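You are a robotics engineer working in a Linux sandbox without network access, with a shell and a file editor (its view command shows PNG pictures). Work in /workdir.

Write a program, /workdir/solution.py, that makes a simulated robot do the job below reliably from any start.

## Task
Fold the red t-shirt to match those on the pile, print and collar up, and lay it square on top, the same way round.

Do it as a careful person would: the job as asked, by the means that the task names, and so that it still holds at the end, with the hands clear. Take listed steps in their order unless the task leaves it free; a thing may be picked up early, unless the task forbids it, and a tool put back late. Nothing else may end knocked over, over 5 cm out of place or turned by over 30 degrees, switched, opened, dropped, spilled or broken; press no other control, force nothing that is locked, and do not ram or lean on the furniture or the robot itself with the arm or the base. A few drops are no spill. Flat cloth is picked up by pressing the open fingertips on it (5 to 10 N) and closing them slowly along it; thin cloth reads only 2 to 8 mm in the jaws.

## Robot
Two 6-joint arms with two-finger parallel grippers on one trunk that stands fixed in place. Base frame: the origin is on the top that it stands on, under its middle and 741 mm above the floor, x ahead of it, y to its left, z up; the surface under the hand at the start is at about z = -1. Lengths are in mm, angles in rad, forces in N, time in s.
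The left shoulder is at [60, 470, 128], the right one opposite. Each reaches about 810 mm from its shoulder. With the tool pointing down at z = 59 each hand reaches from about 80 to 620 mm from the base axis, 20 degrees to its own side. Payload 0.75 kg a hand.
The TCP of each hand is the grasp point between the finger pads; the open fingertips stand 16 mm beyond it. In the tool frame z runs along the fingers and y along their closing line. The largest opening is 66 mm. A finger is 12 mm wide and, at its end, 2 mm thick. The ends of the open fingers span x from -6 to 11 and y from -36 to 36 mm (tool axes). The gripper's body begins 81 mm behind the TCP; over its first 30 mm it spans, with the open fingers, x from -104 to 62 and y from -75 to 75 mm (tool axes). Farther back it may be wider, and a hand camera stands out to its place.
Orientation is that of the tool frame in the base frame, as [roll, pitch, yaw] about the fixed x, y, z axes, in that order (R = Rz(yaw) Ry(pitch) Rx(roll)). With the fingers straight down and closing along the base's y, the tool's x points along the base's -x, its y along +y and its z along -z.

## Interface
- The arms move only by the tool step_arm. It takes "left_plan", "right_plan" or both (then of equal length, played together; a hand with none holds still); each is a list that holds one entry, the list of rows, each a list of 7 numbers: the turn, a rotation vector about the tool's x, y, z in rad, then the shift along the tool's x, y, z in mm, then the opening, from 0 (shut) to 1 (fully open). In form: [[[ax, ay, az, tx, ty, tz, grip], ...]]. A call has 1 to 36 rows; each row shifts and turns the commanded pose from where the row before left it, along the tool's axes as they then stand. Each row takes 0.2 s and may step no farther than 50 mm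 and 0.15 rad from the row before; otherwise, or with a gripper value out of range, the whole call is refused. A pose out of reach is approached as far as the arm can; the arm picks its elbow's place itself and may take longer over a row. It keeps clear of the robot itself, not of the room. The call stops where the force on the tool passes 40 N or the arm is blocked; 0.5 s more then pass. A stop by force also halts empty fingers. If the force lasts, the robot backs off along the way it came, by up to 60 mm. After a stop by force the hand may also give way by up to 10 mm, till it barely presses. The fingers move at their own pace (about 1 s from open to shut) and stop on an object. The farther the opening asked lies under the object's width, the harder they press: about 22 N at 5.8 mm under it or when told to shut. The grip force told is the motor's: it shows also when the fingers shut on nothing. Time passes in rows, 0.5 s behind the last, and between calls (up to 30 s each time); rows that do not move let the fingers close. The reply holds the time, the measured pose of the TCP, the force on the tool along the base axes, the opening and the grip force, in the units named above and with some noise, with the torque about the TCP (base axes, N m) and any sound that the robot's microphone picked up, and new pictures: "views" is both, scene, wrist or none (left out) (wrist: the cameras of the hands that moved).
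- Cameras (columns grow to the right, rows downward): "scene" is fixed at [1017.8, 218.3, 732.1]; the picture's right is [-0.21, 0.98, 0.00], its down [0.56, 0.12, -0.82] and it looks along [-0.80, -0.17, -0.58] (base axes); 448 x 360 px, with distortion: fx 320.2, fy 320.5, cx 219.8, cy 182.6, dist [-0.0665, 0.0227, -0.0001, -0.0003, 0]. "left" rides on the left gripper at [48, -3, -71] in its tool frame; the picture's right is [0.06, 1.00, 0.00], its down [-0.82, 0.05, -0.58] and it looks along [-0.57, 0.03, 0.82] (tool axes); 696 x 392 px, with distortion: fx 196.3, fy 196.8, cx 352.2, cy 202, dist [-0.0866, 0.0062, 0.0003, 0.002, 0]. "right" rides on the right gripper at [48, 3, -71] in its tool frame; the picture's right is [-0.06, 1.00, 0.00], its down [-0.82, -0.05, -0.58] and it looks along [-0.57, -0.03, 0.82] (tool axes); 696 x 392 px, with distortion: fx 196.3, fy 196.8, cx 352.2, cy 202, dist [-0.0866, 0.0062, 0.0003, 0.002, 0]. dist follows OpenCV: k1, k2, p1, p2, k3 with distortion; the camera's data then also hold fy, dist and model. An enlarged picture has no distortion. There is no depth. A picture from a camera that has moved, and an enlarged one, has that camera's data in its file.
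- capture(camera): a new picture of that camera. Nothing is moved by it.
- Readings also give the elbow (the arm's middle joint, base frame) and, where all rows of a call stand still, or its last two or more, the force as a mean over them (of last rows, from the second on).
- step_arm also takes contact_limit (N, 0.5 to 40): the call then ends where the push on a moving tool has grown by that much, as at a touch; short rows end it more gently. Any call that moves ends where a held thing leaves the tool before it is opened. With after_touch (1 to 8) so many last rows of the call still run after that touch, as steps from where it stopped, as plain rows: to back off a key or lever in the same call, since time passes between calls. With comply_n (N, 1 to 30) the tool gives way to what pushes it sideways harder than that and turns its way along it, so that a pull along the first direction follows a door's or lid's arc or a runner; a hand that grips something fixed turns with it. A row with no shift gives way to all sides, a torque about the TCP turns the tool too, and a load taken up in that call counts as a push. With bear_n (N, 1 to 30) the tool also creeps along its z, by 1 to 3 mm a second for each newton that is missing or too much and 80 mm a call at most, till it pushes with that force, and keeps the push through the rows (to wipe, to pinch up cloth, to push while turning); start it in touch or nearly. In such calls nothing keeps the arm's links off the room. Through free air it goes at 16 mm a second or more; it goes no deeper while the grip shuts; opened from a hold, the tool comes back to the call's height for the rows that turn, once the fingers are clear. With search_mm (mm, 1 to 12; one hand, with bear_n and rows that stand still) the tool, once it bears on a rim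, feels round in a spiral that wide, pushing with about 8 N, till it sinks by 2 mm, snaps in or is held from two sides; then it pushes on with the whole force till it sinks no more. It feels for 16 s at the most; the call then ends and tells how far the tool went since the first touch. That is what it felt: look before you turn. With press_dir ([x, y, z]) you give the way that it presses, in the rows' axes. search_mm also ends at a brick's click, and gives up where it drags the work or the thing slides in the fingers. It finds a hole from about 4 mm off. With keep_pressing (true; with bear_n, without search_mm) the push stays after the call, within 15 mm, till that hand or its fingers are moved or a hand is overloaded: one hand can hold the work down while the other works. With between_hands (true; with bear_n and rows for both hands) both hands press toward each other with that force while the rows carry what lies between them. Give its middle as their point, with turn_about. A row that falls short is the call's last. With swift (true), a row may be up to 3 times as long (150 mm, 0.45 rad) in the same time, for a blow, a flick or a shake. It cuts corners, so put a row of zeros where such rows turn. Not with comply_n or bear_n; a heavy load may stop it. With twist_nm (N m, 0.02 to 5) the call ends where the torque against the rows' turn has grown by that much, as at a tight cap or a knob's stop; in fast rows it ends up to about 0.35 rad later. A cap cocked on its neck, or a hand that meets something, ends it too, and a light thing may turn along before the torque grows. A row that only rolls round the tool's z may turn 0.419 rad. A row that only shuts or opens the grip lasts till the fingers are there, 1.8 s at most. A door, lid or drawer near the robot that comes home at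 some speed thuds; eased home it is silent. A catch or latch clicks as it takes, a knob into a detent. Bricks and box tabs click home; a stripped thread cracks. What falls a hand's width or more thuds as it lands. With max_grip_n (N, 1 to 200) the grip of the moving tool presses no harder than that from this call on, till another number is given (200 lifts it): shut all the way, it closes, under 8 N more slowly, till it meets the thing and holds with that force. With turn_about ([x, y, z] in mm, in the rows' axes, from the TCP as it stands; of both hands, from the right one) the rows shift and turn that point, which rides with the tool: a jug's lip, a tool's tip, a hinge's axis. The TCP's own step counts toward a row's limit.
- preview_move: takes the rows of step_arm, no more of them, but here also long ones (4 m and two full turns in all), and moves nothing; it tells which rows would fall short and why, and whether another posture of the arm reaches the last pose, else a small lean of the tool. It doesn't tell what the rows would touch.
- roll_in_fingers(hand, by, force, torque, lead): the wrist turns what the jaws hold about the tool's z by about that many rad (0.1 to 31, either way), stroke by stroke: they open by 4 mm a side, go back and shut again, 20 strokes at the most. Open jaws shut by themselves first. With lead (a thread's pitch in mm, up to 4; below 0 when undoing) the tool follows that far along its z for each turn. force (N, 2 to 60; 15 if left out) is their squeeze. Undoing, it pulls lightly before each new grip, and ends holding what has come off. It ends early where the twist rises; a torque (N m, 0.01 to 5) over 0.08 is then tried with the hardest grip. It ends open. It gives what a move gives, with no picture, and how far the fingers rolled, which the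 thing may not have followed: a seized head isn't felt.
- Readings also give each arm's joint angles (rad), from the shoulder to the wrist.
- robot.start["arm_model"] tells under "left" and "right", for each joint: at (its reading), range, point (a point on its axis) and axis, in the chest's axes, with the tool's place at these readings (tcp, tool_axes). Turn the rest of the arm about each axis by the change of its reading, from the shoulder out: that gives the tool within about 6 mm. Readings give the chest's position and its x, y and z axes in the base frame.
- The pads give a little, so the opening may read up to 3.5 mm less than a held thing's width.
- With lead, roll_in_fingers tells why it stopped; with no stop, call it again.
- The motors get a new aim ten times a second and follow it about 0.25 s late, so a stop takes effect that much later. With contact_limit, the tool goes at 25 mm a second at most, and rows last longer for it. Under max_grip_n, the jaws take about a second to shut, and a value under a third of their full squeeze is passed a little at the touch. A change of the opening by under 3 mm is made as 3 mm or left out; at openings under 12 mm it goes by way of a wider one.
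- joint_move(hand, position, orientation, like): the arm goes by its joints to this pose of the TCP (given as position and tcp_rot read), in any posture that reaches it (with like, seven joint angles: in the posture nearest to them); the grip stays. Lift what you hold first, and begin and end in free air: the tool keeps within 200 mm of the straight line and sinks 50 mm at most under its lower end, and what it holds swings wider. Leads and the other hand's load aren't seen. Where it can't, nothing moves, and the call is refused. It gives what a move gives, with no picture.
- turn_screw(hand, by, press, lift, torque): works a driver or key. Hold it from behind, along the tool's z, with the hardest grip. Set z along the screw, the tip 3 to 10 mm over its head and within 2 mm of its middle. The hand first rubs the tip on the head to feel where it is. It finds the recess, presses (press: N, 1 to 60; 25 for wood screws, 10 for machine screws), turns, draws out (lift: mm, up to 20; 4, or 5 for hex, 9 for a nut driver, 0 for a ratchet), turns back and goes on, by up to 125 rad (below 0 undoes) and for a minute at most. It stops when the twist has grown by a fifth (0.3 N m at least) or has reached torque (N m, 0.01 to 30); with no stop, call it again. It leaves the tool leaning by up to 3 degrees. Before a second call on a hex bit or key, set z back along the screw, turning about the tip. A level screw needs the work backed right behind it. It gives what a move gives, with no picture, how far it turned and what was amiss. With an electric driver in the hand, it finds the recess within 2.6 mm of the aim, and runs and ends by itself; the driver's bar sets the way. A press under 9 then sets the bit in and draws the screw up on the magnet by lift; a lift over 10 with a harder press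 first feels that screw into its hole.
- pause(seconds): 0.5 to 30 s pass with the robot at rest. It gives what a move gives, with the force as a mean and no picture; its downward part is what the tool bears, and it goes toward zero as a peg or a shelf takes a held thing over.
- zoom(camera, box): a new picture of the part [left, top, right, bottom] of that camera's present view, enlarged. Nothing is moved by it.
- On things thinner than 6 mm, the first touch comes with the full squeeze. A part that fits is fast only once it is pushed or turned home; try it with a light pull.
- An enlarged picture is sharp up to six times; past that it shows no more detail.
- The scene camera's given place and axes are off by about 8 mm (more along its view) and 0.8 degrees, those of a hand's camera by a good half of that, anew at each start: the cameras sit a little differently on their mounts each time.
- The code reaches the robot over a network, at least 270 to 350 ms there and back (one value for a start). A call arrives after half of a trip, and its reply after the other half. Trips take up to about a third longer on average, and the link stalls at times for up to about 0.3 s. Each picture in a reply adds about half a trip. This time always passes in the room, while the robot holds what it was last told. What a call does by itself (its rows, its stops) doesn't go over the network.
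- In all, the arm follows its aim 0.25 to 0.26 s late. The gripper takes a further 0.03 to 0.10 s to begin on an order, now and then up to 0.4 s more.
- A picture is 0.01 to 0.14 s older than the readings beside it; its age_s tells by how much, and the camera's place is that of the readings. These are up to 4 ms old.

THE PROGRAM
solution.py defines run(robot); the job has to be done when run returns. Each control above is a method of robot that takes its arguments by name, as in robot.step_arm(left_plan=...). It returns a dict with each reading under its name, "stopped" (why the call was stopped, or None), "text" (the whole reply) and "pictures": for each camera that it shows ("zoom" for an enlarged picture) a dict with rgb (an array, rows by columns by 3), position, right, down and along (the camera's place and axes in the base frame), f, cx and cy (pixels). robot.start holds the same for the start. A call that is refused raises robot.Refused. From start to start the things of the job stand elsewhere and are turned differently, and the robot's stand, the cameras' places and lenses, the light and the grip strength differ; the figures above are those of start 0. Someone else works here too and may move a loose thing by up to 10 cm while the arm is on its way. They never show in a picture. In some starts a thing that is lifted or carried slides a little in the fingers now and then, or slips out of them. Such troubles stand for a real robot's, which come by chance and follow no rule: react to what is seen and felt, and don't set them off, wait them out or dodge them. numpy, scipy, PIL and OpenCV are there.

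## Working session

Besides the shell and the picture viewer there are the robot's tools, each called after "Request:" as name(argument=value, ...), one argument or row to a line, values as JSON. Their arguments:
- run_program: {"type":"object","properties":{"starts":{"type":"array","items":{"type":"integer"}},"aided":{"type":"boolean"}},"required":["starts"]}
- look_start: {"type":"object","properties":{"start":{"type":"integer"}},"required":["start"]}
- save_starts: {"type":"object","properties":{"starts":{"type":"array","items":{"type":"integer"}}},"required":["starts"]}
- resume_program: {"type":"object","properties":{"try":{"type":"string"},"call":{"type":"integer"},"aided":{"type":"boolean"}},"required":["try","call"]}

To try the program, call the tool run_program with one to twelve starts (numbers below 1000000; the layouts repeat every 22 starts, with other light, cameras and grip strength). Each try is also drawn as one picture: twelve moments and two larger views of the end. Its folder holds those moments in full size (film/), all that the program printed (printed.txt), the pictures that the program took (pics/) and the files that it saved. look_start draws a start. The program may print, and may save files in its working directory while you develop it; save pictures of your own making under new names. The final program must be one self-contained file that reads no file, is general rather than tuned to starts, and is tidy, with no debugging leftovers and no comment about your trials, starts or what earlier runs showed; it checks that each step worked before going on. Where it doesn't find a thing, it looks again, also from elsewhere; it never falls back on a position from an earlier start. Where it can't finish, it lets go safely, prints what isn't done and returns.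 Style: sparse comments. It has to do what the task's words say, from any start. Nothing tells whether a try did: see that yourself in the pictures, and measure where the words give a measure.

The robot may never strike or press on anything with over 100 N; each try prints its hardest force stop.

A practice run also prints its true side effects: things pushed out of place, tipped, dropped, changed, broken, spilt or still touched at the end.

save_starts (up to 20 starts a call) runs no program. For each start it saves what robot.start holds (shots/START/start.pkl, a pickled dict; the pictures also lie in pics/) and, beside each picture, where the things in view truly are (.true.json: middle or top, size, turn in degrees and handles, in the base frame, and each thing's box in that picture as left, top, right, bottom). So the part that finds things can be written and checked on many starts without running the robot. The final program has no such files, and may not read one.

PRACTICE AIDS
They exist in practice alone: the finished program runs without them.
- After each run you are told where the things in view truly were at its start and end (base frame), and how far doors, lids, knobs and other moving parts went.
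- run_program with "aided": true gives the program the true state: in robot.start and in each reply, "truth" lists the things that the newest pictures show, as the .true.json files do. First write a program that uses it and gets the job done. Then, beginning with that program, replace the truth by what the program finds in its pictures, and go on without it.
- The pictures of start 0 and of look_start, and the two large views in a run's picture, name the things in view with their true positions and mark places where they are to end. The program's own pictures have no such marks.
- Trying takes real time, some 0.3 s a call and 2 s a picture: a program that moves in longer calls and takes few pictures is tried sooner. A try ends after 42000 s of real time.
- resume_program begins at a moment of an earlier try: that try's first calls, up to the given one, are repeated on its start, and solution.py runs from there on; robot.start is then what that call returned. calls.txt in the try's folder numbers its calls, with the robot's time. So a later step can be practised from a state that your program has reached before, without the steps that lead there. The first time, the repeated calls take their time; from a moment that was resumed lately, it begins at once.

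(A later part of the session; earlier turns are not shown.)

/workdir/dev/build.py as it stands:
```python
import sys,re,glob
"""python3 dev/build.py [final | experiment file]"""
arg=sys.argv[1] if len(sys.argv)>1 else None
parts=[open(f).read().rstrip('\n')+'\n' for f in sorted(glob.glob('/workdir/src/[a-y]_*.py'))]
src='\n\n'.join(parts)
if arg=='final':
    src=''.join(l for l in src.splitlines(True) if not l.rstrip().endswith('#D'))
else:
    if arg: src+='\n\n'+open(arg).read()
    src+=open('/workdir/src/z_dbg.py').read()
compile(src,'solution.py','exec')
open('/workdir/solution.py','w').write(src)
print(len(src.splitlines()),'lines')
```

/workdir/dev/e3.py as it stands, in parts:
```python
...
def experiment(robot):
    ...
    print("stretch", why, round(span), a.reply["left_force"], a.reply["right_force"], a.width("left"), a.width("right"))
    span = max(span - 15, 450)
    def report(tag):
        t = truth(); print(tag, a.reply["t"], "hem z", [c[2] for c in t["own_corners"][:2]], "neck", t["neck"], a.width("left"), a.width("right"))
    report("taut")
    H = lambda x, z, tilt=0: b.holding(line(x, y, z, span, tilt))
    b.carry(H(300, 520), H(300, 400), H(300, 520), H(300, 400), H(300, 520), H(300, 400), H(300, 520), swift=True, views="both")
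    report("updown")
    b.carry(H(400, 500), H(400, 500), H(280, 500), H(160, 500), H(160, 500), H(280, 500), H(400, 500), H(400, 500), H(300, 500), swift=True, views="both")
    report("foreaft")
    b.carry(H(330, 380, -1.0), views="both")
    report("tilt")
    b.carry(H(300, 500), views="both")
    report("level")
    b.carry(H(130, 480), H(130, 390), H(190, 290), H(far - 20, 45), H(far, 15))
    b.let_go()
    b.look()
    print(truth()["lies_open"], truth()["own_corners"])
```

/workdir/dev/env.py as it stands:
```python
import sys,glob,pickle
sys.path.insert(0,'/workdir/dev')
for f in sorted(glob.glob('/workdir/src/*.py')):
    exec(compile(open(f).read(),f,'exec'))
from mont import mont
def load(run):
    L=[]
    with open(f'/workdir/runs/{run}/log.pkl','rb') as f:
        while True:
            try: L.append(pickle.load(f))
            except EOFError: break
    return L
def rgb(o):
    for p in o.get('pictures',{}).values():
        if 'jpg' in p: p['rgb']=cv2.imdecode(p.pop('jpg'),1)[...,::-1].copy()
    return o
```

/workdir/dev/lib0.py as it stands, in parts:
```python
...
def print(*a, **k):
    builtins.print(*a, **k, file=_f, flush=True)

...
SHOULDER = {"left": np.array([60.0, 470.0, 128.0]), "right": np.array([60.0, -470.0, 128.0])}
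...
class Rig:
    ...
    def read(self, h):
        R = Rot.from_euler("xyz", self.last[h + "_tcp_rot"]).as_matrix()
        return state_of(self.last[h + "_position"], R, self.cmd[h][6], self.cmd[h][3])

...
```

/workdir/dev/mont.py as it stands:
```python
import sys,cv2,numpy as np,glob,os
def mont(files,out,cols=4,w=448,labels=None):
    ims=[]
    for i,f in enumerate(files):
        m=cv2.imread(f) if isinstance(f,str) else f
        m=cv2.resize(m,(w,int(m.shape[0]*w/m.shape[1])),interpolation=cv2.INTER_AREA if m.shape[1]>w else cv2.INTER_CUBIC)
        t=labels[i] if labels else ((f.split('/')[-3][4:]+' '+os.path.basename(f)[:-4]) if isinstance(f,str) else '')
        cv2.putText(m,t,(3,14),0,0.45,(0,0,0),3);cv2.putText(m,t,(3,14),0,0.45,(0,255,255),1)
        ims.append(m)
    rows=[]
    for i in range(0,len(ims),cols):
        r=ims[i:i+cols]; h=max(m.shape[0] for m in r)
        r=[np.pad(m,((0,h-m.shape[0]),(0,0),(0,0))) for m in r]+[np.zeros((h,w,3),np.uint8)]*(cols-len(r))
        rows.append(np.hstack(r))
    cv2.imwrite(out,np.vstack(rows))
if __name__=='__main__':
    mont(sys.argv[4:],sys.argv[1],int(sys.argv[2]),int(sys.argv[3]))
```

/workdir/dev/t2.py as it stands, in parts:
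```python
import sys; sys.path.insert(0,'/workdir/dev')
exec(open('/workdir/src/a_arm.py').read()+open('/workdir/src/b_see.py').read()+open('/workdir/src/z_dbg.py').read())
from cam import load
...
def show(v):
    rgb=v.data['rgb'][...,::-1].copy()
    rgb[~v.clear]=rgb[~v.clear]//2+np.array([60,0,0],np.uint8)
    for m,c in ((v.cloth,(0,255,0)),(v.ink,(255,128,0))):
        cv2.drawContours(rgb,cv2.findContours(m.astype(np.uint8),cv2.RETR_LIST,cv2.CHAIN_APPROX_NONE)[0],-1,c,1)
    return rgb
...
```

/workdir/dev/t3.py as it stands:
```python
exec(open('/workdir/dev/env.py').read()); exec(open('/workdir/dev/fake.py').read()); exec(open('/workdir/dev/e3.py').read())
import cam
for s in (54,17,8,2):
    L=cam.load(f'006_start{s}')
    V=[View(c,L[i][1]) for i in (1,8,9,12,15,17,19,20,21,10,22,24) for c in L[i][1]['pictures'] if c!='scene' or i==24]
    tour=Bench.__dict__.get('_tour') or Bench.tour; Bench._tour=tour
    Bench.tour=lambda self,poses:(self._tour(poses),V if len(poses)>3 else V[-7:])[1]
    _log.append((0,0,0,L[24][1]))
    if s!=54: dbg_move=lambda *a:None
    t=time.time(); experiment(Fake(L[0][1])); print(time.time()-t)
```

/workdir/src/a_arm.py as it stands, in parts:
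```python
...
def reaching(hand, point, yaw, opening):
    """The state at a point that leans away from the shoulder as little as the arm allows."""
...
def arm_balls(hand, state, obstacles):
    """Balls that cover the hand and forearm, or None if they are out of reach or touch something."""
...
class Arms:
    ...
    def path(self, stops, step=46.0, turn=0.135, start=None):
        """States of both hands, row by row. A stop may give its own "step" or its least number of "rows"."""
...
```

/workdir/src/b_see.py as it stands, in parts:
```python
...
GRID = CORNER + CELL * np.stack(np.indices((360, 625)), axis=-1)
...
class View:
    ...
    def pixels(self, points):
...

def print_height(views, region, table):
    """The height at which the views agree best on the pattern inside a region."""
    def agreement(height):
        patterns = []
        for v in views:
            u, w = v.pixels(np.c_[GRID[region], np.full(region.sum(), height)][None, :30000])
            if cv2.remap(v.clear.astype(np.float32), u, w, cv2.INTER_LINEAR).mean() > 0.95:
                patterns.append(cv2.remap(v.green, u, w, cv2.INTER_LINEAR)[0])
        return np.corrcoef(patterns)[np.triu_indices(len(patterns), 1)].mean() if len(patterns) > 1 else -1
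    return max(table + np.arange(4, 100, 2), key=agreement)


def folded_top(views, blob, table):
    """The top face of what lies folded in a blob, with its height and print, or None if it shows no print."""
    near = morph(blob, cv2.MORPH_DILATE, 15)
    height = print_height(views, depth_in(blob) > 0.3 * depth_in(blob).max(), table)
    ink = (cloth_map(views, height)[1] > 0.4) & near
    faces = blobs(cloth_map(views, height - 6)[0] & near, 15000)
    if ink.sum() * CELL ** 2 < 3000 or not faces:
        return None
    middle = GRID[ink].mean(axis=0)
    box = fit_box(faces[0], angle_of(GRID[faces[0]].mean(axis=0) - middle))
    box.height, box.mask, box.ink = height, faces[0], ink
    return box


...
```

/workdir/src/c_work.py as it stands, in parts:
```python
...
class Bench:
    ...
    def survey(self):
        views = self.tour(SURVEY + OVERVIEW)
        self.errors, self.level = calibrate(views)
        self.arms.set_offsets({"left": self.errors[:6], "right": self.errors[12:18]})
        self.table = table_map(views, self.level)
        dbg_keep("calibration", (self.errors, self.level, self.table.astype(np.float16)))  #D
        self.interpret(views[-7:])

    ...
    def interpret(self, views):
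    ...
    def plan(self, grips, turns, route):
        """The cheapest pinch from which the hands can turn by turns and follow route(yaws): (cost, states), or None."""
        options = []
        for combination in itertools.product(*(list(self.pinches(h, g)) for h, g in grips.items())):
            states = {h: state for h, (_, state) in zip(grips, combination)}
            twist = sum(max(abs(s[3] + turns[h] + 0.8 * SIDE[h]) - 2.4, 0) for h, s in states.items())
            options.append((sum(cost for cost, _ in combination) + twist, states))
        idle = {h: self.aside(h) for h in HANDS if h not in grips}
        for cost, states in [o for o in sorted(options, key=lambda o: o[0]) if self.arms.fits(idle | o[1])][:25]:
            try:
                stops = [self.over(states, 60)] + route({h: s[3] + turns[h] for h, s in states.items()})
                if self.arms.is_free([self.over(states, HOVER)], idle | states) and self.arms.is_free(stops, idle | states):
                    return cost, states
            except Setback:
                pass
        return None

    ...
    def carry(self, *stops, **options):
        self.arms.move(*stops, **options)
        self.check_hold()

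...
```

```bash
cd /workdir; python3 - <<'E'
s=open('src/b_see.py').read()
a=s.index("def print_height"); b=s.index("def folded_top")
s=s[:a]+'''def print_height(views, region, table):
    """The height at which the views agree best on the print inside a region."""
    def agreement(height):
        points = np.c_[GRID[region], np.full(region.sum(), height)][None, :30000]
        ink, seen = np.array([cv2.remap(np.dstack([v.ink, v.clear]).astype(np.float32), *v.pixels(points), cv2.INTER_LINEAR)[0]
                              for v in views if v.ink.any()]).transpose(2, 0, 1)
        return np.triu(ink @ ink.T, 1).sum() / (np.triu(ink @ seen.T + seen @ ink.T, 1).sum() + 1)
    return max(table + np.arange(4, 100, 2), key=agreement) if any(v.ink.any() for v in views) else table


'''+s[b:]
open('src/b_see.py','w').write(s)
s=open('src/c_work.py').read()
s=s.replace("self.interpret(views[-7:])","self.interpret(views)")
open('src/c_work.py','w').write(s)
E
sed -i 's/if s!=54: dbg_move/if s!=0: dbg_move/' dev/t3.py; python3 dev/t3.py 2>&1 | cut -c1-220 | grep -v -e calib -e 'hem z'
```

```text
look 0 area 27712.5 pile [311. 380.] -169.0 204 228 36
level -0.2 0.0 [[421.0, 6.0, 1.0], [348.0, 45.0, 4.0], [341.0, 102.0, 1.0], [409.0, -65.0, 1.0]]
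pair 22 [322.5 117.5] [435. -70.] 0.34 0.3 [0.08 0.07]
pair 1 [242.5  70. ] [435. -70.] 0.3 0.3 [0.39 0.07]
pair -56 [242.5  70. ] [440.   12.5] 0.3 0.35 [0.39 0.08]
pair -61 [322.5 117.5] [440.   12.5] 0.34 0.35 [0.08 0.08]
plan (np.float64(0.0), {'left': array([326.93650186,  97.99827056,  -0.1500694 ,  -1.34711053,   0.        ,  -0.        ,   0.9       ]), 'right': array([417.28061753, -60.72511537,  -0.1500694 ,  -0.48221669,   0.     
stretch None 540 [0.1, 0.4, -0.4] [-0.2, 0.0, 0.3] 3 3
look 0 area 28487.5 pile [311. 380.] -168.0 211 232 34
0.17 [[421.0, 6.0, 1.0], [348.0, 45.0, 4.0], [341.0, 102.0, 1.0], [409.0, -65.0, 1.0]]
10.13148045539856
look 0 area 27637.5 pile [335. 331.] 156.0 202 220 38
level -4.5 -2.0 [[330.0, -135.0, 0.0], [292.0, -62.0, 3.0], [317.0, -11.0, -1.0], [280.0, -187.0, -1.0]]
pair 31 [310.  10.] [ 292.5 -207.5] 0.31 0.32 [0.09 0.02]
pair -13 [185.   -2.5] [ 292.5 -207.5] 0.28 0.32 [0.52 0.02]
pair -62 [310.  10.] [ 347.5 -132.5] 0.31 0.39 [0.09 0.04]
pair -64 [185.   -2.5] [ 347.5 -132.5] 0.28 0.39 [0.52 0.04]
plan (np.float64(0.0), {'left': array([302.42835973,  -8.51135499,  -4.48067928,  -1.95906012,  -0.        ,  -0.        ,   0.9       ]), 'right': array([ 284.07125241, -189.36284989,   -4.48067928,   -1.13576658,   -0.
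stretch None 540 [-0.5, -0.1, -0.3] [-0.3, 0.4, -0.6] 3 3
Traceback (most recent call last):
  File "/workdir/dev/t3.py", line 10, in <module>
    t=time.time(); experiment(Fake(L[0][1])); print(time.time()-t)
                   ~~~~~~~~~~^^^^^^^^^^^^^^^
  File "<string>", line 54, in experiment
  File "<string>", line 51, in <lambda>
  File "/workdir/src/c_work.py", line 92, in holding
    return {h: reaching(h, np.add(p, (0, 0, self.level)), yaws[h], 0) for h, p in points.items()} | pace
               ~~~~~~~~^^^^^^^^^^^^^^^^^^^^^^^^^^^^^^^^^^^^^^^^^^^^^^
  File "/workdir/src/a_arm.py", line 115, in reaching
    raise Setback(f"the {hand} hand cannot reach {np.round(point)}")
Setback: the right hand cannot reach [ 160. -363.  496.]
```

```bash
cd /workdir; python3 - <<'E'
s=open('src/c_work.py').read()
s=s.replace('''            twist = sum(max(abs(s[3] + turns[h] + 0.8 * SIDE[h]) - 2.4, 0) for h, s in states.items())
''','''            outward = [SIDE[h] * (s[3] + turns[h]) for h, s in states.items()]
            twist = sum(max(abs(a + 0.9) - 2.6, 0) + 0.05 * abs(a - 1.2) for a in outward)
''')
open('src/c_work.py','w').write(s)
s=open('dev/e3.py').read()
s=s.replace("H(400, 500), H(400, 500), H(280, 500), H(160, 500), H(160, 500), H(280, 500), H(400, 500), H(400, 500), H(300, 500)","H(440, 500), H(440, 500), H(340, 500), H(240, 500), H(240, 500), H(340, 500), H(440, 500), H(440, 500), H(330, 500)")
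s=s.replace("b.carry(H(130, 480), H(130, 390)","b.carry(H(150, 460), H(150, 390)").replace("H(190, 290)","H(210, 290)")
open('dev/e3.py','w').write(s)
E
python3 dev/t3.py 2>&1 | cut -c1-220 | grep -v -e calib -e 'hem z' -e pair; python3 dev/build.py dev/e3.py
python3 dev/mont.py pics/a.png 6 300 $(for s in 0 1 2 3 5 6 7 8 10 11 14 15 16 17 18 19 20 21; do echo shots/$s/pics/000_scene.png; done)
```

```text
look 0 area 27712.5 pile [311. 380.] -169.0 204 228 36
level -0.2 0.0 [[421.0, 6.0, 1.0], [348.0, 45.0, 4.0], [341.0, 102.0, 1.0], [409.0, -65.0, 1.0]]
plan (np.float64(0.03707963267948977), {'left': array([326.93650186,  97.99827056,  -0.1500694 ,   1.79448212,   0.        ,  -0.        ,   0.9       ]), 'right': array([417.28061753, -60.72511537,  -0.1500694 ,  -0.482
stretch None 540 [0.1, 0.4, -0.4] [-0.2, 0.0, 0.3] 3 3
look 0 area 28487.5 pile [311. 380.] -168.0 211 232 34
0.17 [[421.0, 6.0, 1.0], [348.0, 45.0, 4.0], [341.0, 102.0, 1.0], [409.0, -65.0, 1.0]]
10.640560626983643
look 0 area 27637.5 pile [335. 331.] 156.0 202 220 38
level -4.5 -2.0 [[330.0, -135.0, 0.0], [292.0, -62.0, 3.0], [317.0, -11.0, -1.0], [280.0, -187.0, -1.0]]
plan (np.float64(0.03707963267948963), {'left': array([302.42835973,  -8.51135499,  -4.48067928,   1.18253253,  -0.        ,  -0.        ,   0.9       ]), 'right': array([ 284.07125241, -189.36284989,   -4.48067928,   -1
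stretch None 540 [-0.5, -0.1, -0.3] [-0.3, 0.4, -0.6] 3 3
Traceback (most recent call last):
  File "/workdir/dev/t3.py", line 10, in <module>
    t=time.time(); experiment(Fake(L[0][1])); print(time.time()-t)
                   ~~~~~~~~~~^^^^^^^^^^^^^^^
  File "<string>", line 60, in experiment
  File "<string>", line 51, in <lambda>
  File "/workdir/src/c_work.py", line 92, in holding
    return {h: reaching(h, np.add(p, (0, 0, self.level)), yaws[h], 0) for h, p in points.items()} | pace
               ~~~~~~~~^^^^^^^^^^^^^^^^^^^^^^^^^^^^^^^^^^^^^^^^^^^^^^
  File "/workdir/src/a_arm.py", line 115, in reaching
    raise Setback(f"the {hand} hand cannot reach {np.round(point)}")
Setback: the right hand cannot reach [ 150. -363.  456.]
832 lines
```

View /workdir/pics/a.png

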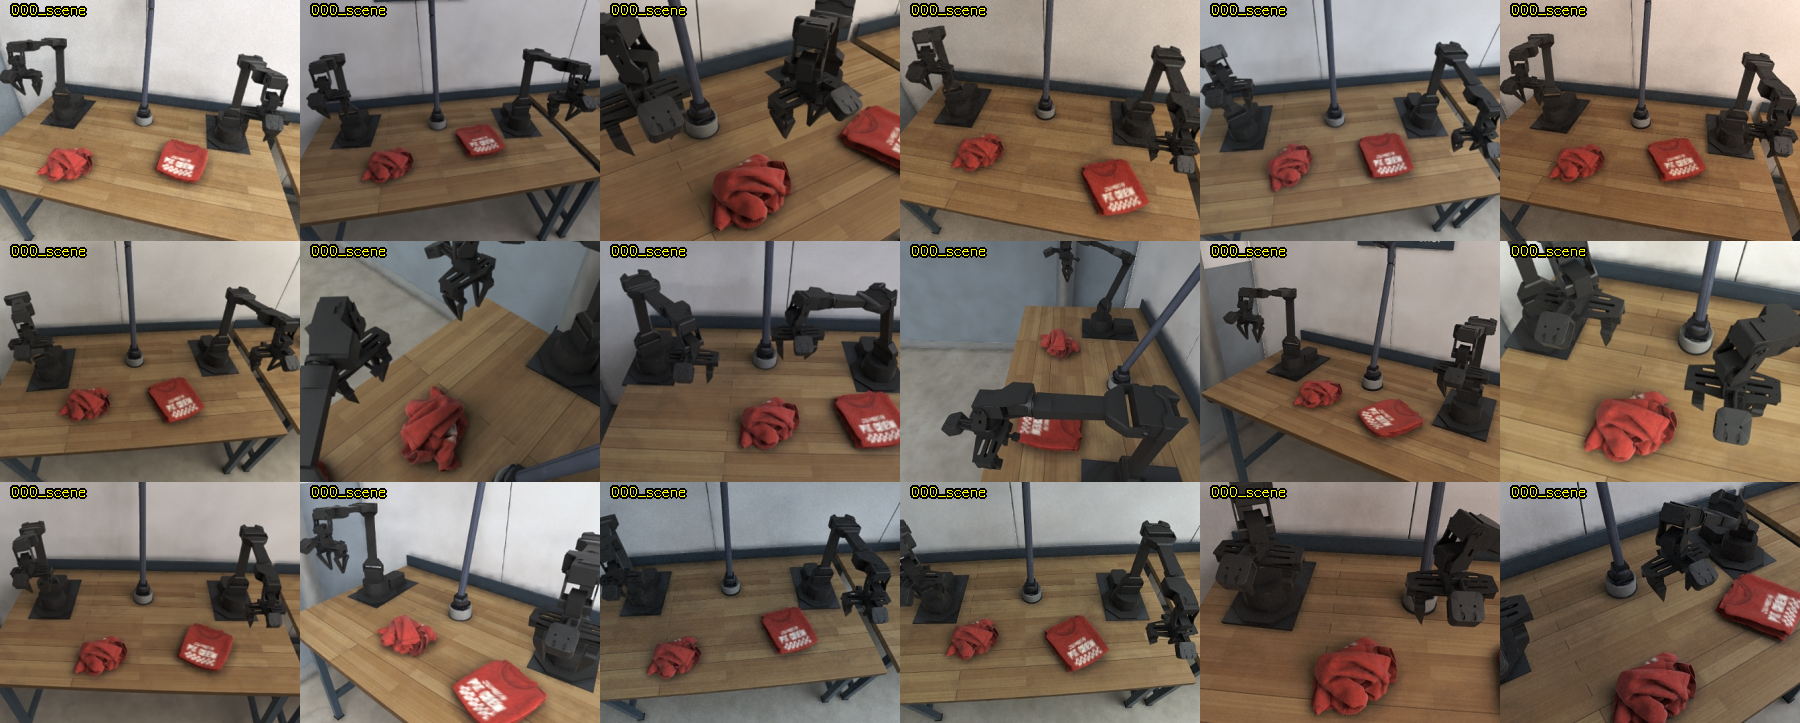

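```bash
cd /workdir; python3 - <<'E'
exec(open('/workdir/dev/env.py').read())
rs=[80,110,140,170,200,230,260,300,400,500,600,650,700,750,780]
print('   ',*[f'{r:4d}' for r in rs])
for z in (650,600,560,520,480,440,420,400,380,350,300,200,150,100,50,0):
    row=[]
    for r in rs:
        try:
            s=reaching('right',[60+r,-470,z],-1.57,0); row.append(f'{np.degrees(np.hypot(*s[4:6])):3.0f}'+(' ' if arm_balls('right',s,POLE_BALLS) is not None else '*'))
        except Setback: row.append('  - ')
    print(f'{z:3d}',*row)
E
```

```text
      80  110  140  170  200  230  260  300  400  500  600  650  700  750  780
650   -    -    -    -    -    -   73   76   80   92    -    -    -    -    - 
600   -    -    -    -    -    -   60   62   69   80   99    -    -    -    - 
560   -    -    -    -    -   46   48   50   60   71   87  101    -    -    - 
520   -    -    -    -   34   34   34   39   48   62   78   89    -    -    - 
480   -    -    -   28   28   25   25   25   39   53   69   80    -    -    - 
440   -    -   23   21   18   16   16   16   28   44   62   71   85    -    - 
420   -    -   18   16   14   14   11   11   23   39   57   66   80    -    - 
400   -   16   14   11    9    9    7    9   16   34   53   64   76    -    - 
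380   -   14    9    7    5    5    5    5   11   30   50   60   73    -    - 
350   -    7    2    0    0    0    0    0    5   25   44   55   66   85    - 
300   0    0    0    0    0    0    0    0    0   14   37   48   60   76    - 
200   0    0    0    0    0    0    0    0    0    0   23   34   46   62   73 
150   0*   0    0    0    0    0    0    0    0    0   16   30   41   57   69 
100   0*   0*   0    0    0    0    0    0    0    0   11   25   37   53   64 
 50   0*   0*   0    0    0    0    0    0    0    0    9   21   34   50   62 
  0   0*   0*   0*   0    0    0    0    0    0    0    5   18   32   48    - 
```

```bash
cd /workdir; python3 - <<'E'
s=open('src/c_work.py').read()
s=s.replace('''        return {h: reaching(h, np.add(p, (0, 0, self.level)), yaws[h], 0) for h, p in points.items()} | pace
''','''        ceiling = {h: 250 + 1.3 * np.linalg.norm(p[:2] - SHOULDER[h][:2]) for h, p in points.items()}
        return {h: reaching(h, [*p[:2], min(p[2] + self.level, ceiling[h])], yaws[h], 0) for h, p in points.items()} | pace
''')
open('src/c_work.py','w').write(s)
E
python3 dev/t3.py 2>&1 | cut -c1-150 | grep -v -e calib -e 'hem z' -e pair; python3 dev/build.py dev/e3.py
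```

```text
look 0 area 27712.5 pile [311. 380.] -169.0 204 228 36
level -0.2 0.0 [[421.0, 6.0, 1.0], [348.0, 45.0, 4.0], [341.0, 102.0, 1.0], [409.0, -65.0, 1.0]]
plan (np.float64(0.03707963267948977), {'left': array([326.93650186,  97.99827056,  -0.1500694 ,   1.79448212,   0.        ,  -0.        ,   0.9      
stretch None 540 [0.1, 0.4, -0.4] [-0.2, 0.0, 0.3] 3 3
look 0 area 28487.5 pile [311. 380.] -168.0 211 232 34
0.17 [[421.0, 6.0, 1.0], [348.0, 45.0, 4.0], [341.0, 102.0, 1.0], [409.0, -65.0, 1.0]]
11.160503625869751
look 0 area 27637.5 pile [335. 331.] 156.0 202 220 38
level -4.5 -2.0 [[330.0, -135.0, 0.0], [292.0, -62.0, 3.0], [317.0, -11.0, -1.0], [280.0, -187.0, -1.0]]
plan (np.float64(0.03707963267948963), {'left': array([302.42835973,  -8.51135499,  -4.48067928,   1.18253253,  -0.        ,  -0.        ,   0.9      
stretch None 540 [-0.5, -0.1, -0.3] [-0.3, 0.4, -0.6] 3 3
look 0 area 28400.0 pile [338. 331.] 155.0 206 227 36
0.18 [[330.0, -135.0, 0.0], [292.0, -62.0, 3.0], [317.0, -11.0, -1.0], [280.0, -187.0, -1.0]]
10.348936796188354
look 0 area 27850.0 pile [371. 362.] 155.0 206 221 38
level -3.7 -6.0 [[327.0, -29.0, -4.0], [261.0, 21.0, -1.0], [263.0, 78.0, -5.0], [304.0, -98.0, -5.0]]
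plan (np.float64(0.03707963267948966), {'left': array([251.83928638,  75.08475394,  -3.66725022,   1.66289077,   0.        ,  -0.        ,   0.9      
stretch None 540 [-0.5, 1.0, -0.1] [-0.2, 0.2, 0.5] 3 3
look 0 area 28381.25 pile [371. 364.] 155.0 210 226 36
0.18 [[327.0, -29.0, -4.0], [261.0, 21.0, -1.0], [263.0, 78.0, -5.0], [304.0, -98.0, -5.0]]
10.300536394119263
look 0 area 27518.75 pile [372. 447.] -168.0 206 225 38
level -0.2 0.0 [[359.0, -60.0, 2.0], [313.0, 10.0, 5.0], [334.0, 63.0, 1.0], [314.0, -116.0, 1.0]]
plan (np.float64(0.037079632679489674), {'left': array([325.27063807,  65.56721493,  -0.2013568 ,   1.33206709,  -0.        ,  -0.        ,   0.9     
stretch None 540 [0.2, 0.3, 0.5] [-0.5, 0.2, -0.5] 3 3
look 0 area 28050.0 pile [372. 447.] -166.0 210 227 38
0.18 [[359.0, -60.0, 2.0], [313.0, 10.0, 5.0], [334.0, 63.0, 1.0], [314.0, -116.0, 1.0]]
10.866275310516357
833 lines
```

Request:
run_program(
  starts=[5,14,16,61],
  aided=true,
)

```text
start 5: the program crashed; ended at 72 s after 20 calls; force stops 0; side effects: js tee is still touched; picture: runs/007_start5/film.png
truly, at the start (base frame, mm): red t-shirt middle [278.0, -218.0, 27.0], its own corners (two of the hem, then the upper outer ends) [[357.0, -202.0, -1.0], [275.0, -187.0, 2.0], [251.0, -136.0, -2.0], [367.0, -274.0, -2.0]], the middle of its top edge [178.0, -240.0, 6.0], 18% lying open; folded red t-shirt middle [262.0, 222.0, 28.0], turned 97.0 degrees; folded red t-shirt middle [250.0, 214.0, 7.0], turned 95.0 degrees
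truly, at the end (base frame, mm): red t-shirt middle [300.0, -210.0, 413.0], its own corners (two of the hem, then the upper outer ends) [[326.0, -387.0, 226.0], [315.0, -66.0, 203.0], [302.0, 30.0, 486.0], [300.0, -395.0, 507.0]], the middle of its top edge [292.0, -197.0, 362.0], 13% lying open
level -2.6 -3.0 [[357.0, -202.0, -1.0], [275.0, -187.0, 2.0], [251.0, -136.0, -2.0], [367.0, -274.0, -2.0]]
stretch stopped in row 1 (left hand): the force on the tool changed by as much as was asked; the commanded pose now lies on the row's line, as far along as the tool got 396 [-3.6, 7.8, -9.6] [-1.1, -1.0, -3.5] 4.2 3.6
taut 58.3 hem z [192.0, 169.0] neck [294.0, -204.0, 315.0] 4.2 3.6
updown 62.5 hem z [245.0, 225.0] neck [296.0, -196.0, 384.0] 4.2 3.6
foreaft 65.8 hem z [256.0, 232.0] neck [280.0, -197.0, 370.0] 4.0 3.6
tilt 68.8 hem z [307.0, 132.0] neck [300.0, -295.0, 332.0] 4.0 3.6
level 71.8 hem z [226.0, 201.0] neck [292.0, -198.0, 361.0] 4.0 3.6
Traceback (most recent call last):
  File "solution.py", line 829, in run
    (globals().get("experiment") or _run)(_Spy(robot))
    ~~~~~~~~~~~~~~~~~~~~~~~~~~~~~~~~~~~~~^^^^^^^^^^^^^
  File "solution.py", line 730, in experiment
    b.carry(H(150, 460), H(150, 390), H(210, 290), H(far - 20, 45), H(far, 15))
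            ~^^^^^^^^^^
  File "solution.py", line 721, in <lambda>
    H = lambda x, z, tilt=0: b.holding(line(x, y, z, span, tilt))
                             ~~~~~~~~~^^^^^^^^^^^^^^^^^^^^^^^^^^^
  File "solution.py", line 617, in holding
    return {h: reaching(h, [*p[:2], min(p[2] + self.level, ceiling[h])], yaws[h], 0) for h, p in points.items()} | pace
               ~~~~~~~~^^^^^^^^^^^^^^^^^^^^^^^^^^^^^^^^^^^^^^^^^^^^^^^^^^^^^^^^^^^^^
  File "solution.py", line 115, in reaching
    raise Setback(f"the {hand} hand cannot reach {np.round(point)}")
<run_path>.Setback: the right hand cannot reach [ 150. -415.  387.]

start 14: the program crashed; ended at 72 s after 20 calls; force stops 0; side effects: js tee is still touched; picture: runs/007_start14/film.png
truly, at the start (base frame, mm): red t-shirt middle [228.0, -171.0, 21.0], its own corners (two of the hem, then the upper outer ends) [[307.0, -158.0, -7.0], [227.0, -140.0, -4.0], [205.0, -87.0, -8.0], [314.0, -230.0, -8.0]], the middle of its top edge [127.0, -188.0, 1.0], 18% lying open; folded red t-shirt middle [230.0, 196.0, 22.0], turned 60.0 degrees; folded red t-shirt middle [220.0, 193.0, 2.0], turned 57.0 degrees
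truly, at the end (base frame, mm): red t-shirt middle [298.0, -274.0, 405.0], its own corners (two of the hem, then the upper outer ends) [[295.0, -457.0, 217.0], [307.0, -127.0, 196.0], [306.0, -40.0, 473.0], [298.0, -460.0, 496.0]], the middle of its top edge [283.0, -259.0, 354.0], 12% lying open
level -7.6 -9.0 [[307.0, -158.0, -7.0], [227.0, -140.0, -4.0], [205.0, -87.0, -8.0], [314.0, -230.0, -8.0]]
stretch stopped in row 1 (left hand): the force on the tool changed by as much as was asked; the commanded pose now lies on the row's line, as far along as the tool got 401 [-1.0, 2.4, -0.5] [-1.4, 0.1, -3.2] 4.6 3.8
taut 58.6 hem z [182.0, 171.0] neck [281.0, -252.0, 315.0] 4.6 3.8
updown 62.5 hem z [233.0, 220.0] neck [294.0, -256.0, 375.0] 4.6 3.5
foreaft 66.0 hem z [217.0, 198.0] neck [256.0, -252.0, 380.0] 4.6 3.5
tilt 68.9 hem z [292.0, 127.0] neck [288.0, -343.0, 325.0] 4.6 3.5
level 71.8 hem z [217.0, 196.0] neck [286.0, -259.0, 354.0] 4.6 3.5
Traceback (most recent call last):
  File "solution.py", line 829, in run
    (globals().get("experiment") or _run)(_Spy(robot))
    ~~~~~~~~~~~~~~~~~~~~~~~~~~~~~~~~~~~~~^^^^^^^^^^^^^
  File "solution.py", line 730, in experiment
    b.carry(H(150, 460), H(150, 390), H(210, 290), H(far - 20, 45), H(far, 15))
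            ~^^^^^^^^^^
  File "solution.py", line 721, in <lambda>
    H = lambda x, z, tilt=0: b.holding(line(x, y, z, span, tilt))
                             ~~~~~~~~~^^^^^^^^^^^^^^^^^^^^^^^^^^^
  File "solution.py", line 617, in holding
    return {h: reaching(h, [*p[:2], min(p[2] + self.level, ceiling[h])], yaws[h], 0) for h, p in points.items()} | pace
               ~~~~~~~~^^^^^^^^^^^^^^^^^^^^^^^^^^^^^^^^^^^^^^^^^^^^^^^^^^^^^^^^^^^^^
  File "solution.py", line 115, in reaching
    raise Setback(f"the {hand} hand cannot reach {np.round(point)}")
<run_path>.Setback: the right hand cannot reach [ 150. -475.  367.]

start 16: the program ran to its end; ended at 89 s after 25 calls; force stops 0; side effects: none; picture: runs/007_start16/film.png
truly, at the start (base frame, mm): red t-shirt middle [402.0, -169.0, 26.0], its own corners (two of the hem, then the upper outer ends) [[480.0, -190.0, -2.0], [413.0, -141.0, 1.0], [414.0, -84.0, -3.0], [458.0, -259.0, -3.0]], the middle of its top edge [303.0, -145.0, 5.0], 17% lying open; folded red t-shirt middle [349.0, 290.0, 27.0], turned 67.0 degrees; folded red t-shirt middle [339.0, 287.0, 6.0], turned 64.0 degrees
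truly, at the end (base frame, mm): red t-shirt middle [407.0, -163.0, 3.0], its own corners (two of the hem, then the upper outer ends) [[235.0, -359.0, -2.0], [198.0, -29.0, -2.0], [494.0, 77.0, 3.0], [492.0, -361.0, 3.0]], the middle of its top edge [349.0, -146.0, 2.0], 63% lying open; folded red t-shirt middle [349.0, 290.0, 27.0], turned 67.0 degrees; folded red t-shirt middle [339.0, 287.0, 6.0], turned 64.0 degrees
level -3.7 -4.0 [[480.0, -190.0, -2.0], [413.0, -141.0, 1.0], [414.0, -84.0, -3.0], [458.0, -259.0, -3.0]]
stretch stopped in row 1 (left hand): the force on the tool changed by as much as was asked; the commanded pose now lies on the row's line, as far along as the tool got 393 [0.9, -3.2, 3.9] [-1.7, -1.6, -7.1] 5.9 4.2
taut 57.0 hem z [194.0, 158.0] neck [292.0, -165.0, 308.0] 5.9 4.2
updown 60.9 hem z [246.0, 223.0] neck [295.0, -159.0, 377.0] 5.9 4.2
foreaft 64.7 hem z [232.0, 203.0] neck [298.0, -157.0, 360.0] 4.2 3.5
tilt 67.7 hem z [300.0, 128.0] neck [283.0, -245.0, 325.0] 4.2 3.8
level 70.8 hem z [226.0, 201.0] neck [293.0, -160.0, 354.0] 4.2 3.5
0.63 [[235.0, -359.0, -2.0], [198.0, -29.0, -2.0], [494.0, 77.0, 3.0], [492.0, -361.0, 3.0]]
real 769 s

start 61: the program ran to its end; ended at 87 s after 25 calls; force stops 0; side effects: none; picture: runs/007_start61/film.png
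truly, at the start (base frame, mm): red t-shirt middle [269.0, -83.0, 23.0], its own corners (two of the hem, then the upper outer ends) [[330.0, -135.0, -5.0], [292.0, -62.0, -2.0], [317.0, -11.0, -6.0], [280.0, -187.0, -6.0]], the middle of its top edge [191.0, -18.0, 2.0], 18% lying open; folded red t-shirt middle [337.0, 330.0, 24.0], turned 67.0 degrees; folded red t-shirt middle [327.0, 330.0, 3.0], turned 64.0 degrees
truly, at the end (base frame, mm): red t-shirt middle [387.0, -126.0, 3.0], its own corners (two of the hem, then the upper outer ends) [[221.0, -312.0, 5.0], [222.0, 7.0, 0.0], [460.0, 111.0, -3.0], [456.0, -318.0, -1.0]], the middle of its top edge [340.0, -101.0, 1.0], 56% lying open; folded red t-shirt middle [337.0, 330.0, 24.0], turned 67.0 degrees; folded red t-shirt middle [327.0, 330.0, 3.0], turned 64.0 degrees
level -2.8 -7.0 [[330.0, -135.0, -5.0], [292.0, -62.0, -2.0], [317.0, -11.0, -6.0], [280.0, -187.0, -6.0]]
stretch stopped in row 1 (left hand): the force on the tool changed by as much as was asked; the commanded pose now lies on the row's line, as far along as the tool got 391 [-0.3, 0.6, -0.3] [-1.0, -0.8, -4.2] 4.3 5.0
taut 54.8 hem z [291.0, 411.0] neck [319.0, -117.0, 318.0] 4.3 5.0
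updown 58.8 hem z [350.0, 463.0] neck [313.0, -111.0, 391.0] 4.3 5.0
foreaft 62.1 hem z [334.0, 433.0] neck [288.0, -106.0, 374.0] 4.3 5.0
tilt 65.1 hem z [322.0, 172.0] neck [317.0, -206.0, 327.0] 4.3 5.0
level 68.0 hem z [225.0, 200.0] neck [299.0, -110.0, 365.0] 4.3 5.0
0.56 [[221.0, -312.0, 5.0], [222.0, 7.0, 0.0], [460.0, 111.0, -3.0], [456.0, -318.0, -1.0]]
real 772 s
```

```bash
cd /workdir; for s in 5 61; do grep -v tour runs/007_start$s/verbose.txt | cut -c1-260 | head -32; done; ls runs/007_start5/pics | tail -40 | tr '\n' ' '; python3 dev/mont.py pics/a.png 6 330 $(for s in 5 14 16 61; do for n in 015 016 017 018 019 020; do echo runs/007_start$s/pics/${n}_scene.png; done; done)
```

```text
calibration 3926 [1.  1.8 4.2] -2.3
calibration 3890 [0.8 1.6 3. ] -2.5
calibration 3686 [0.8 1.5 2.6] -2.6
look 11 area 29893.75 pile [261. 221.] -174.0 205 225 36
pair 34 [ 232.5 -122.5] [ 395. -270.] 0.37 0.28 [0.04 0.  ]
pair 15 [ 160.  -212.5] [ 395. -270.] 0.31 0.28 [0.38 0.  ]
pair -42 [ 375. -195.] [ 160.  -212.5] 0.37 0.31 [0.01 0.38]
pair -45 [ 160.  -212.5] [ 375. -195.] 0.31 0.37 [0.38 0.01]
plan (np.float64(0.7570796326794897), {'left': array([ 238.56651603, -141.55773815,   -2.6276706 ,   -1.26261537,    0.09099774,   -0.28586607,    0.9       ]), 'right': array([ 375.26481775, -266.75614714,   -2.6276706 ,   -0.16291231,    0.        ,   -0.   
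[12] pinch<experiment t=46.8 real=67 rows=25  | l [ 239 -142  122] e[ 5  4 -8] F[-3 12 -2] w60.0 | r [ 375 -267  122] e[1 2 4] F[0 0 2] w60.0
[13] pinch<experiment t=48.7 real=74 rows=3  | l [ 239 -142   19] e[ 5  4 -4] F[-1  5  1] w60.0 | r [ 375 -267   19] e[2 2 5] F[0 1 2] w60.0
[14] pinch<experiment t=52.4 real=146 rows=5  | l [ 235 -144  -10] e[-3 -5 10] F[-3  3  9] w4.2 | r [ 374 -268  -10] e[3 3 6] F[-1  0 10] w4.4
[15] carry<experiment t=56.8 real=272 rows=18  | l [300  10 467] e[ -1 -11 -19] F[ 0 -1 -4] w4.2 | r [ 300 -390  467] e[-2  0 -1] F[-3  0 -7] w3.6
[16] experiment<<module> t=58.3 real=318 rows=2 stopped in row 1 (left hand): the force on the tool changed by as much as was asked; the commanded pose now lies on the row's line, as far along as the tool got stopped in row 1 (left hand): the force on the tool
[17] carry<experiment t=62.5 real=417 rows=13  | l [300  35 517] e[  1  -7 -12] F[ 3 -7  4] w4.2 | r [ 300 -415  517] e[ 1  3 -2] F[-2 -1 -7] w3.6
[18] carry<experiment t=65.8 real=489 rows=10  | l [330  35 497] e[ -1 -10 -12] F[ 0 -2 -2] w4.0 | r [ 330 -415  497] e[6 3 0] F[2 2 0] w3.6
[19] carry<experiment t=68.8 real=562 rows=8  | l [330 -68 188] e[-2 -5  7] F[-4  8 -2] w4.0 | r [ 330 -312  567] e[ 5  6 -5] F[4 2 6] w3.6
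[20] carry<experiment t=71.8 real=635 rows=8  | l [300  35 497] e[  0 -10 -12] F[-1 -2 -4] w4.0 | r [ 300 -415  497] e[5 6 2] F[3 2 6] w3.6
Traceback (most recent call last):
  File "solution.py", line 829, in run
    (globals().get("experiment") or _run)(_Spy(robot))
    ~~~~~~~~~~~~~~~~~~~~~~~~~~~~~~~~~~~~~^^^^^^^^^^^^^
  File "solution.py", line 730, in experiment
    b.carry(H(150, 460), H(150, 390), H(210, 290), H(far - 20, 45), H(far, 15))
            ~^^^^^^^^^^
  File "solution.py", line 721, in <lambda>
    H = lambda x, z, tilt=0: b.holding(line(x, y, z, span, tilt))
                             ~~~~~~~~~^^^^^^^^^^^^^^^^^^^^^^^^^^^
  File "solution.py", line 617, in holding
    return {h: reaching(h, [*p[:2], min(p[2] + self.level, ceiling[h])], yaws[h], 0) for h, p in points.items()} | pace
               ~~~~~~~~^^^^^^^^^^^^^^^^^^^^^^^^^^^^^^^^^^^^^^^^^^^^^^^^^^^^^^^^^^^^^
  File "solution.py", line 115, in reaching
calibration 3736 [2.6 4.4 7.8] -0.0
calibration 3678 [2.5 4.2 6.6] -1.6
calibration 3279 [2.3 3.7 5.5] -2.8
look 11 area 27056.25 pile [334. 327.] 155.0 206 223 34
pair 53 [307.5  10. ] [ 292.5 -210. ] 0.31 0.28 [0.04 0.03]
pair 12 [185.   0.] [ 292.5 -210. ] 0.28 0.28 [0.47 0.03]
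pair -35 [342.5 -57.5] [ 292.5 -210. ] 0.4 0.28 [0.04 0.03]
pair -44 [307.5  10. ] [ 345.  -132.5] 0.31 0.36 [0.04 0.02]
plan (np.float64(0.03707963267948963), {'left': array([299.76125361,  -8.44212039,  -2.84599598,   1.17348846,  -0.        ,  -0.        ,   0.9       ]), 'right': array([ 282.91690907, -192.44538898,   -2.84599598,   -1.07110509,   -0.        ,    0.        ,
[12] pinch<experiment t=43.5 real=65 rows=9  | l [300  -8 122] e[ 2  3 -6] F[-6 10 -2] w60.1 | r [ 283 -192  122] e[ 2 -1  3] F[0 1 3] w60.1
[13] pinch<experiment t=46.0 real=78 rows=3  | l [300  -8  19] e[ 4  2 -3] F[-2  3  1] w58.9 | r [ 283 -192   19] e[2 1 3] F[1 1 2] w60.1
[14] pinch<experiment t=49.8 real=150 rows=5  | l [297 -10 -10] e[ 2 -1  3] F[-3  3  8] w4.7 | r [ 281 -193  -10] e[3 0 3] F[-1 -2  6] w5.3
[15] carry<experiment t=53.3 real=253 rows=13  | l [300  90 467] e[ -1  -9 -12] F[-1  0 -5] w4.3 | r [ 300 -310  467] e[-1  3 -3] F[-2 -1 -7] w5.0
[16] experiment<<module> t=54.8 real=294 rows=2 stopped in row 1 (left hand): the force on the tool changed by as much as was asked; the commanded pose now lies on the row's line, as far along as the tool got stopped in row 1 (left hand): the force on the tool
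[17] carry<experiment t=58.8 real=392 rows=13  | l [300 115 517] e[-1 -6 -9] F[ 2 -3 -3] w4.3 | r [ 300 -335  517] e[-2  3 -3] F[-2  1 -8] w5.0
[18] carry<experiment t=62.1 real=474 rows=10  | l [330 115 497] e[ 3 -8 -9] F[-1 -2 -3] w4.3 | r [ 330 -335  497] e[ 4  5 -4] F[ 0  1 -4] w5.0
[19] carry<experiment t=65.1 real=542 rows=8  | l [330  12 188] e[ 1 -4  4] F[-5  7 -1] w4.3 | r [ 330 -232  566] e[ 4  8 -9] F[5 5 6] w5.0
[20] carry<experiment t=68.0 real=614 rows=8  | l [300 115 497] e[ 0 -7 -9] F[-1 -1 -4] w4.3 | r [ 300 -335  497] e[ 2  7 -1] F[3 4 8] w5.0
[21] carry<experiment t=73.2 real=721 rows=19  | l [450 115  12] e[-3 -6  0] F[-6  4  0] w4.3 | r [ 450 -335   12] e[-4  5 -1] F[-6 -1  2] w5.0
[22] let_go<experiment t=76.1 real=759 rows=4  | l [450 115 137] e[ -2  -5 -16] F[ 0  0 -3] w39.4 | r [ 450 -335  137] e[ -2   2 -13] F[ 1  0 -3] w40.0
look 25 area 93412.5 pile [334. 328.] 155.0 204 222 34
014_right.json 014_right.png 014_scene.json 014_scene.png 015_left.json 015_left.png 015_right.json 015_right.png 020_scene.json 020_scene.png 021_left.json 021_left.png 021_right.json 021_right.png 021_scene.json 021_scene.png 022_left.json 022_left.png 022_right.json 022_right.png 022_scene.json 022_scene.png 023_left.json 023_left.png 023_right.json 023_right.png 023_scene.json 023_scene.png 024_left.json 024_left.png 024_right.json 024_right.png 024_scene.json 024_scene.png 025_left.json 025_left.png 025_right.json 025_right.png 025_scene.json 025_scene.png [ WARN:0@0.015] global loadsave.cpp:275 findDecoder imread_('runs/007_start5/pics/015_scene.png'): can't open/read file: check file path/integrity
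Traceback (most recent call last):
  File "/workdir/dev/mont.py", line 17, in <module>
    mont(sys.argv[4:],sys.argv[1],int(sys.argv[2]),int(sys.argv[3]))
    ~~~~^^^^^^^^^^^^^^^^^^^^^^^^^^^^^^^^^^^^^^^^^^^^^^^^^^^^^^^^^^^^
  File "/workdir/dev/mont.py", line 6, in mont
    m=cv2.resize(m,(w,int(m.shape[0]*w/m.shape[1])),interpolation=cv2.INTER_AREA if m.shape[1]>w else cv2.INTER_CUBIC)
                          ^^^^^^^
AttributeError: 'NoneType' object has no attribute 'shape'
```

View /workdir/pics/a.png

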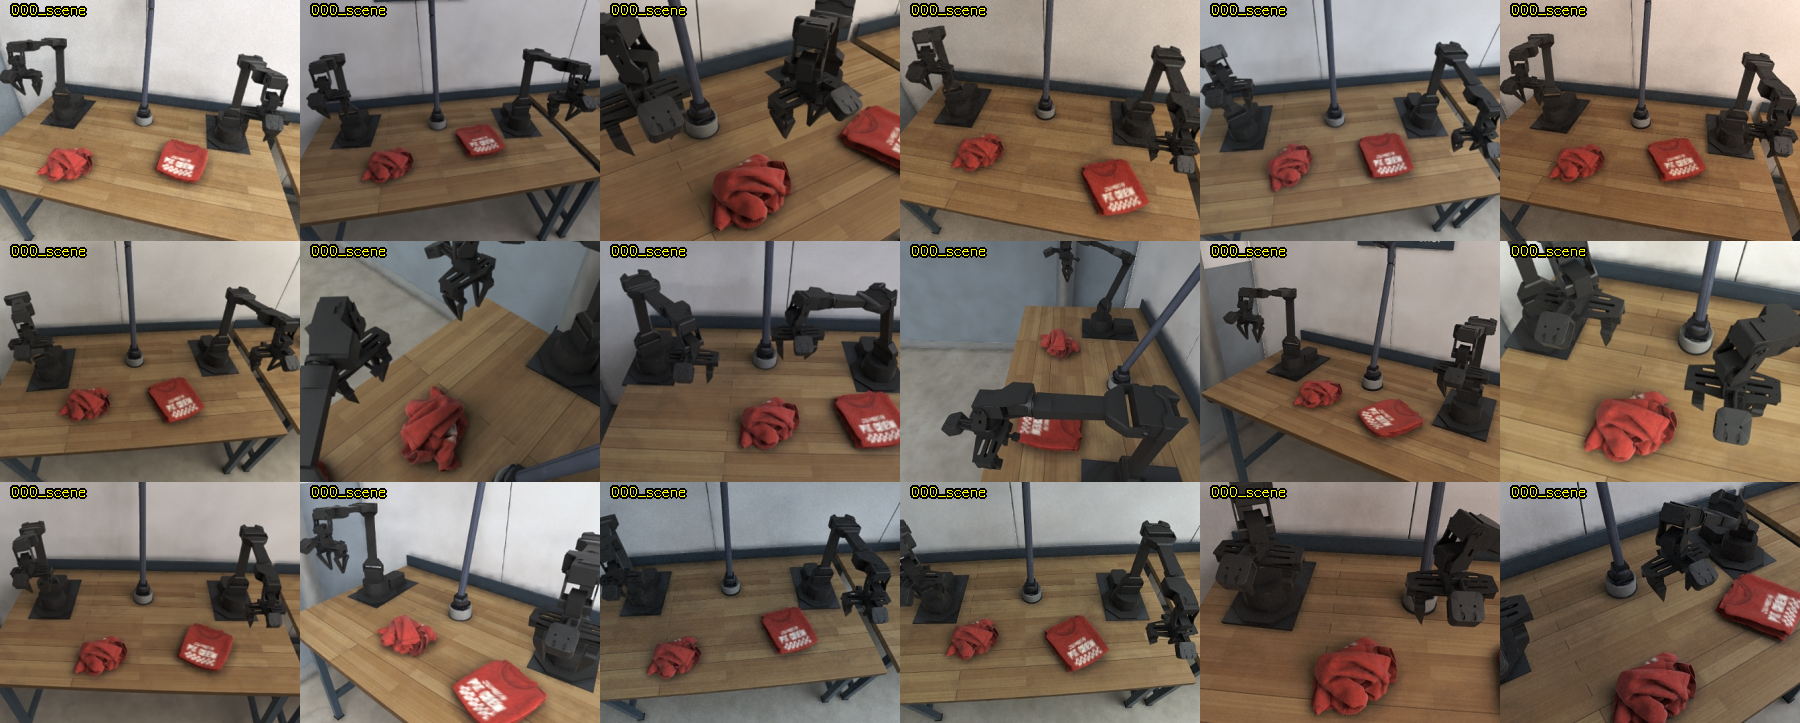

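```bash
cd /workdir; cat > dev/show.py <<'E'
"""python3 dev/show.py cols width run:cam:n,n,.. run:m:name,..."""
exec(open('/workdir/dev/env.py').read())
ims,labs=[],[]
for a in sys.argv[3:]:
    run_,cam,ns=a.split(':'); t,s=run_.split('_'); run_=f'{int(t):03d}_start{s}'
    if cam=='m':
        for n in ns.split(','):
            for f in sorted(glob.glob(f'/workdir/runs/{run_}/m*{n}*.jpg')):
                ims.append(cv2.imread(f)[80:660,40:1100]); labs.append(s+' '+os.path.basename(f)[1:-4])
        continue
    for n,what,kw,o in load(run_):
        if (ns=='*' or str(n) in ns.split(',')) and cam in o.get('pictures',{}):
            ims.append(rgb(o)['pictures'][cam]['rgb'][...,::-1].copy()); labs.append(f'{s} #{n} t={o["t"]}')
mont(ims,'/workdir/pics/a.png',int(sys.argv[1]),int(sys.argv[2]),labs)
E
python3 dev/show.py 6 330 7_5:scene:15,16,17,18,19,20 7_61:scene:15,16,17,18,19,20 7_16:scene:15,16,17,18,19,20; cp pics/a.png pics/b.png;  python3 dev/show.py 2 900 7_16:m:25_look 7_61:m:25_look 7_5:m:11_look,hover; for s in 8 10; do grep -h -E "shut|lift|high|spread" runs/005_start$s/verbose.txt runs/006_start$s/verbose.txt | cut -c1-100; done
```

```text
[28] shut t=64.0 real=227 rows=1 
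[29] lift t=66.0 real=303 rows=4 
[30] high t=69.3 real=438 rows=10 
[31] spread t=70.8 real=478 rows=1 
[28] shut t=65.5 real=248 rows=1 
[29] lift t=67.7 real=339 rows=4 
[30] high t=71.2 real=448 rows=11 
[31] spread t=72.7 real=487 rows=1 grep: runs/005_start8/verbose.txt: No such file or directory
grep: runs/005_start10/verbose.txt: No such file or directory
```

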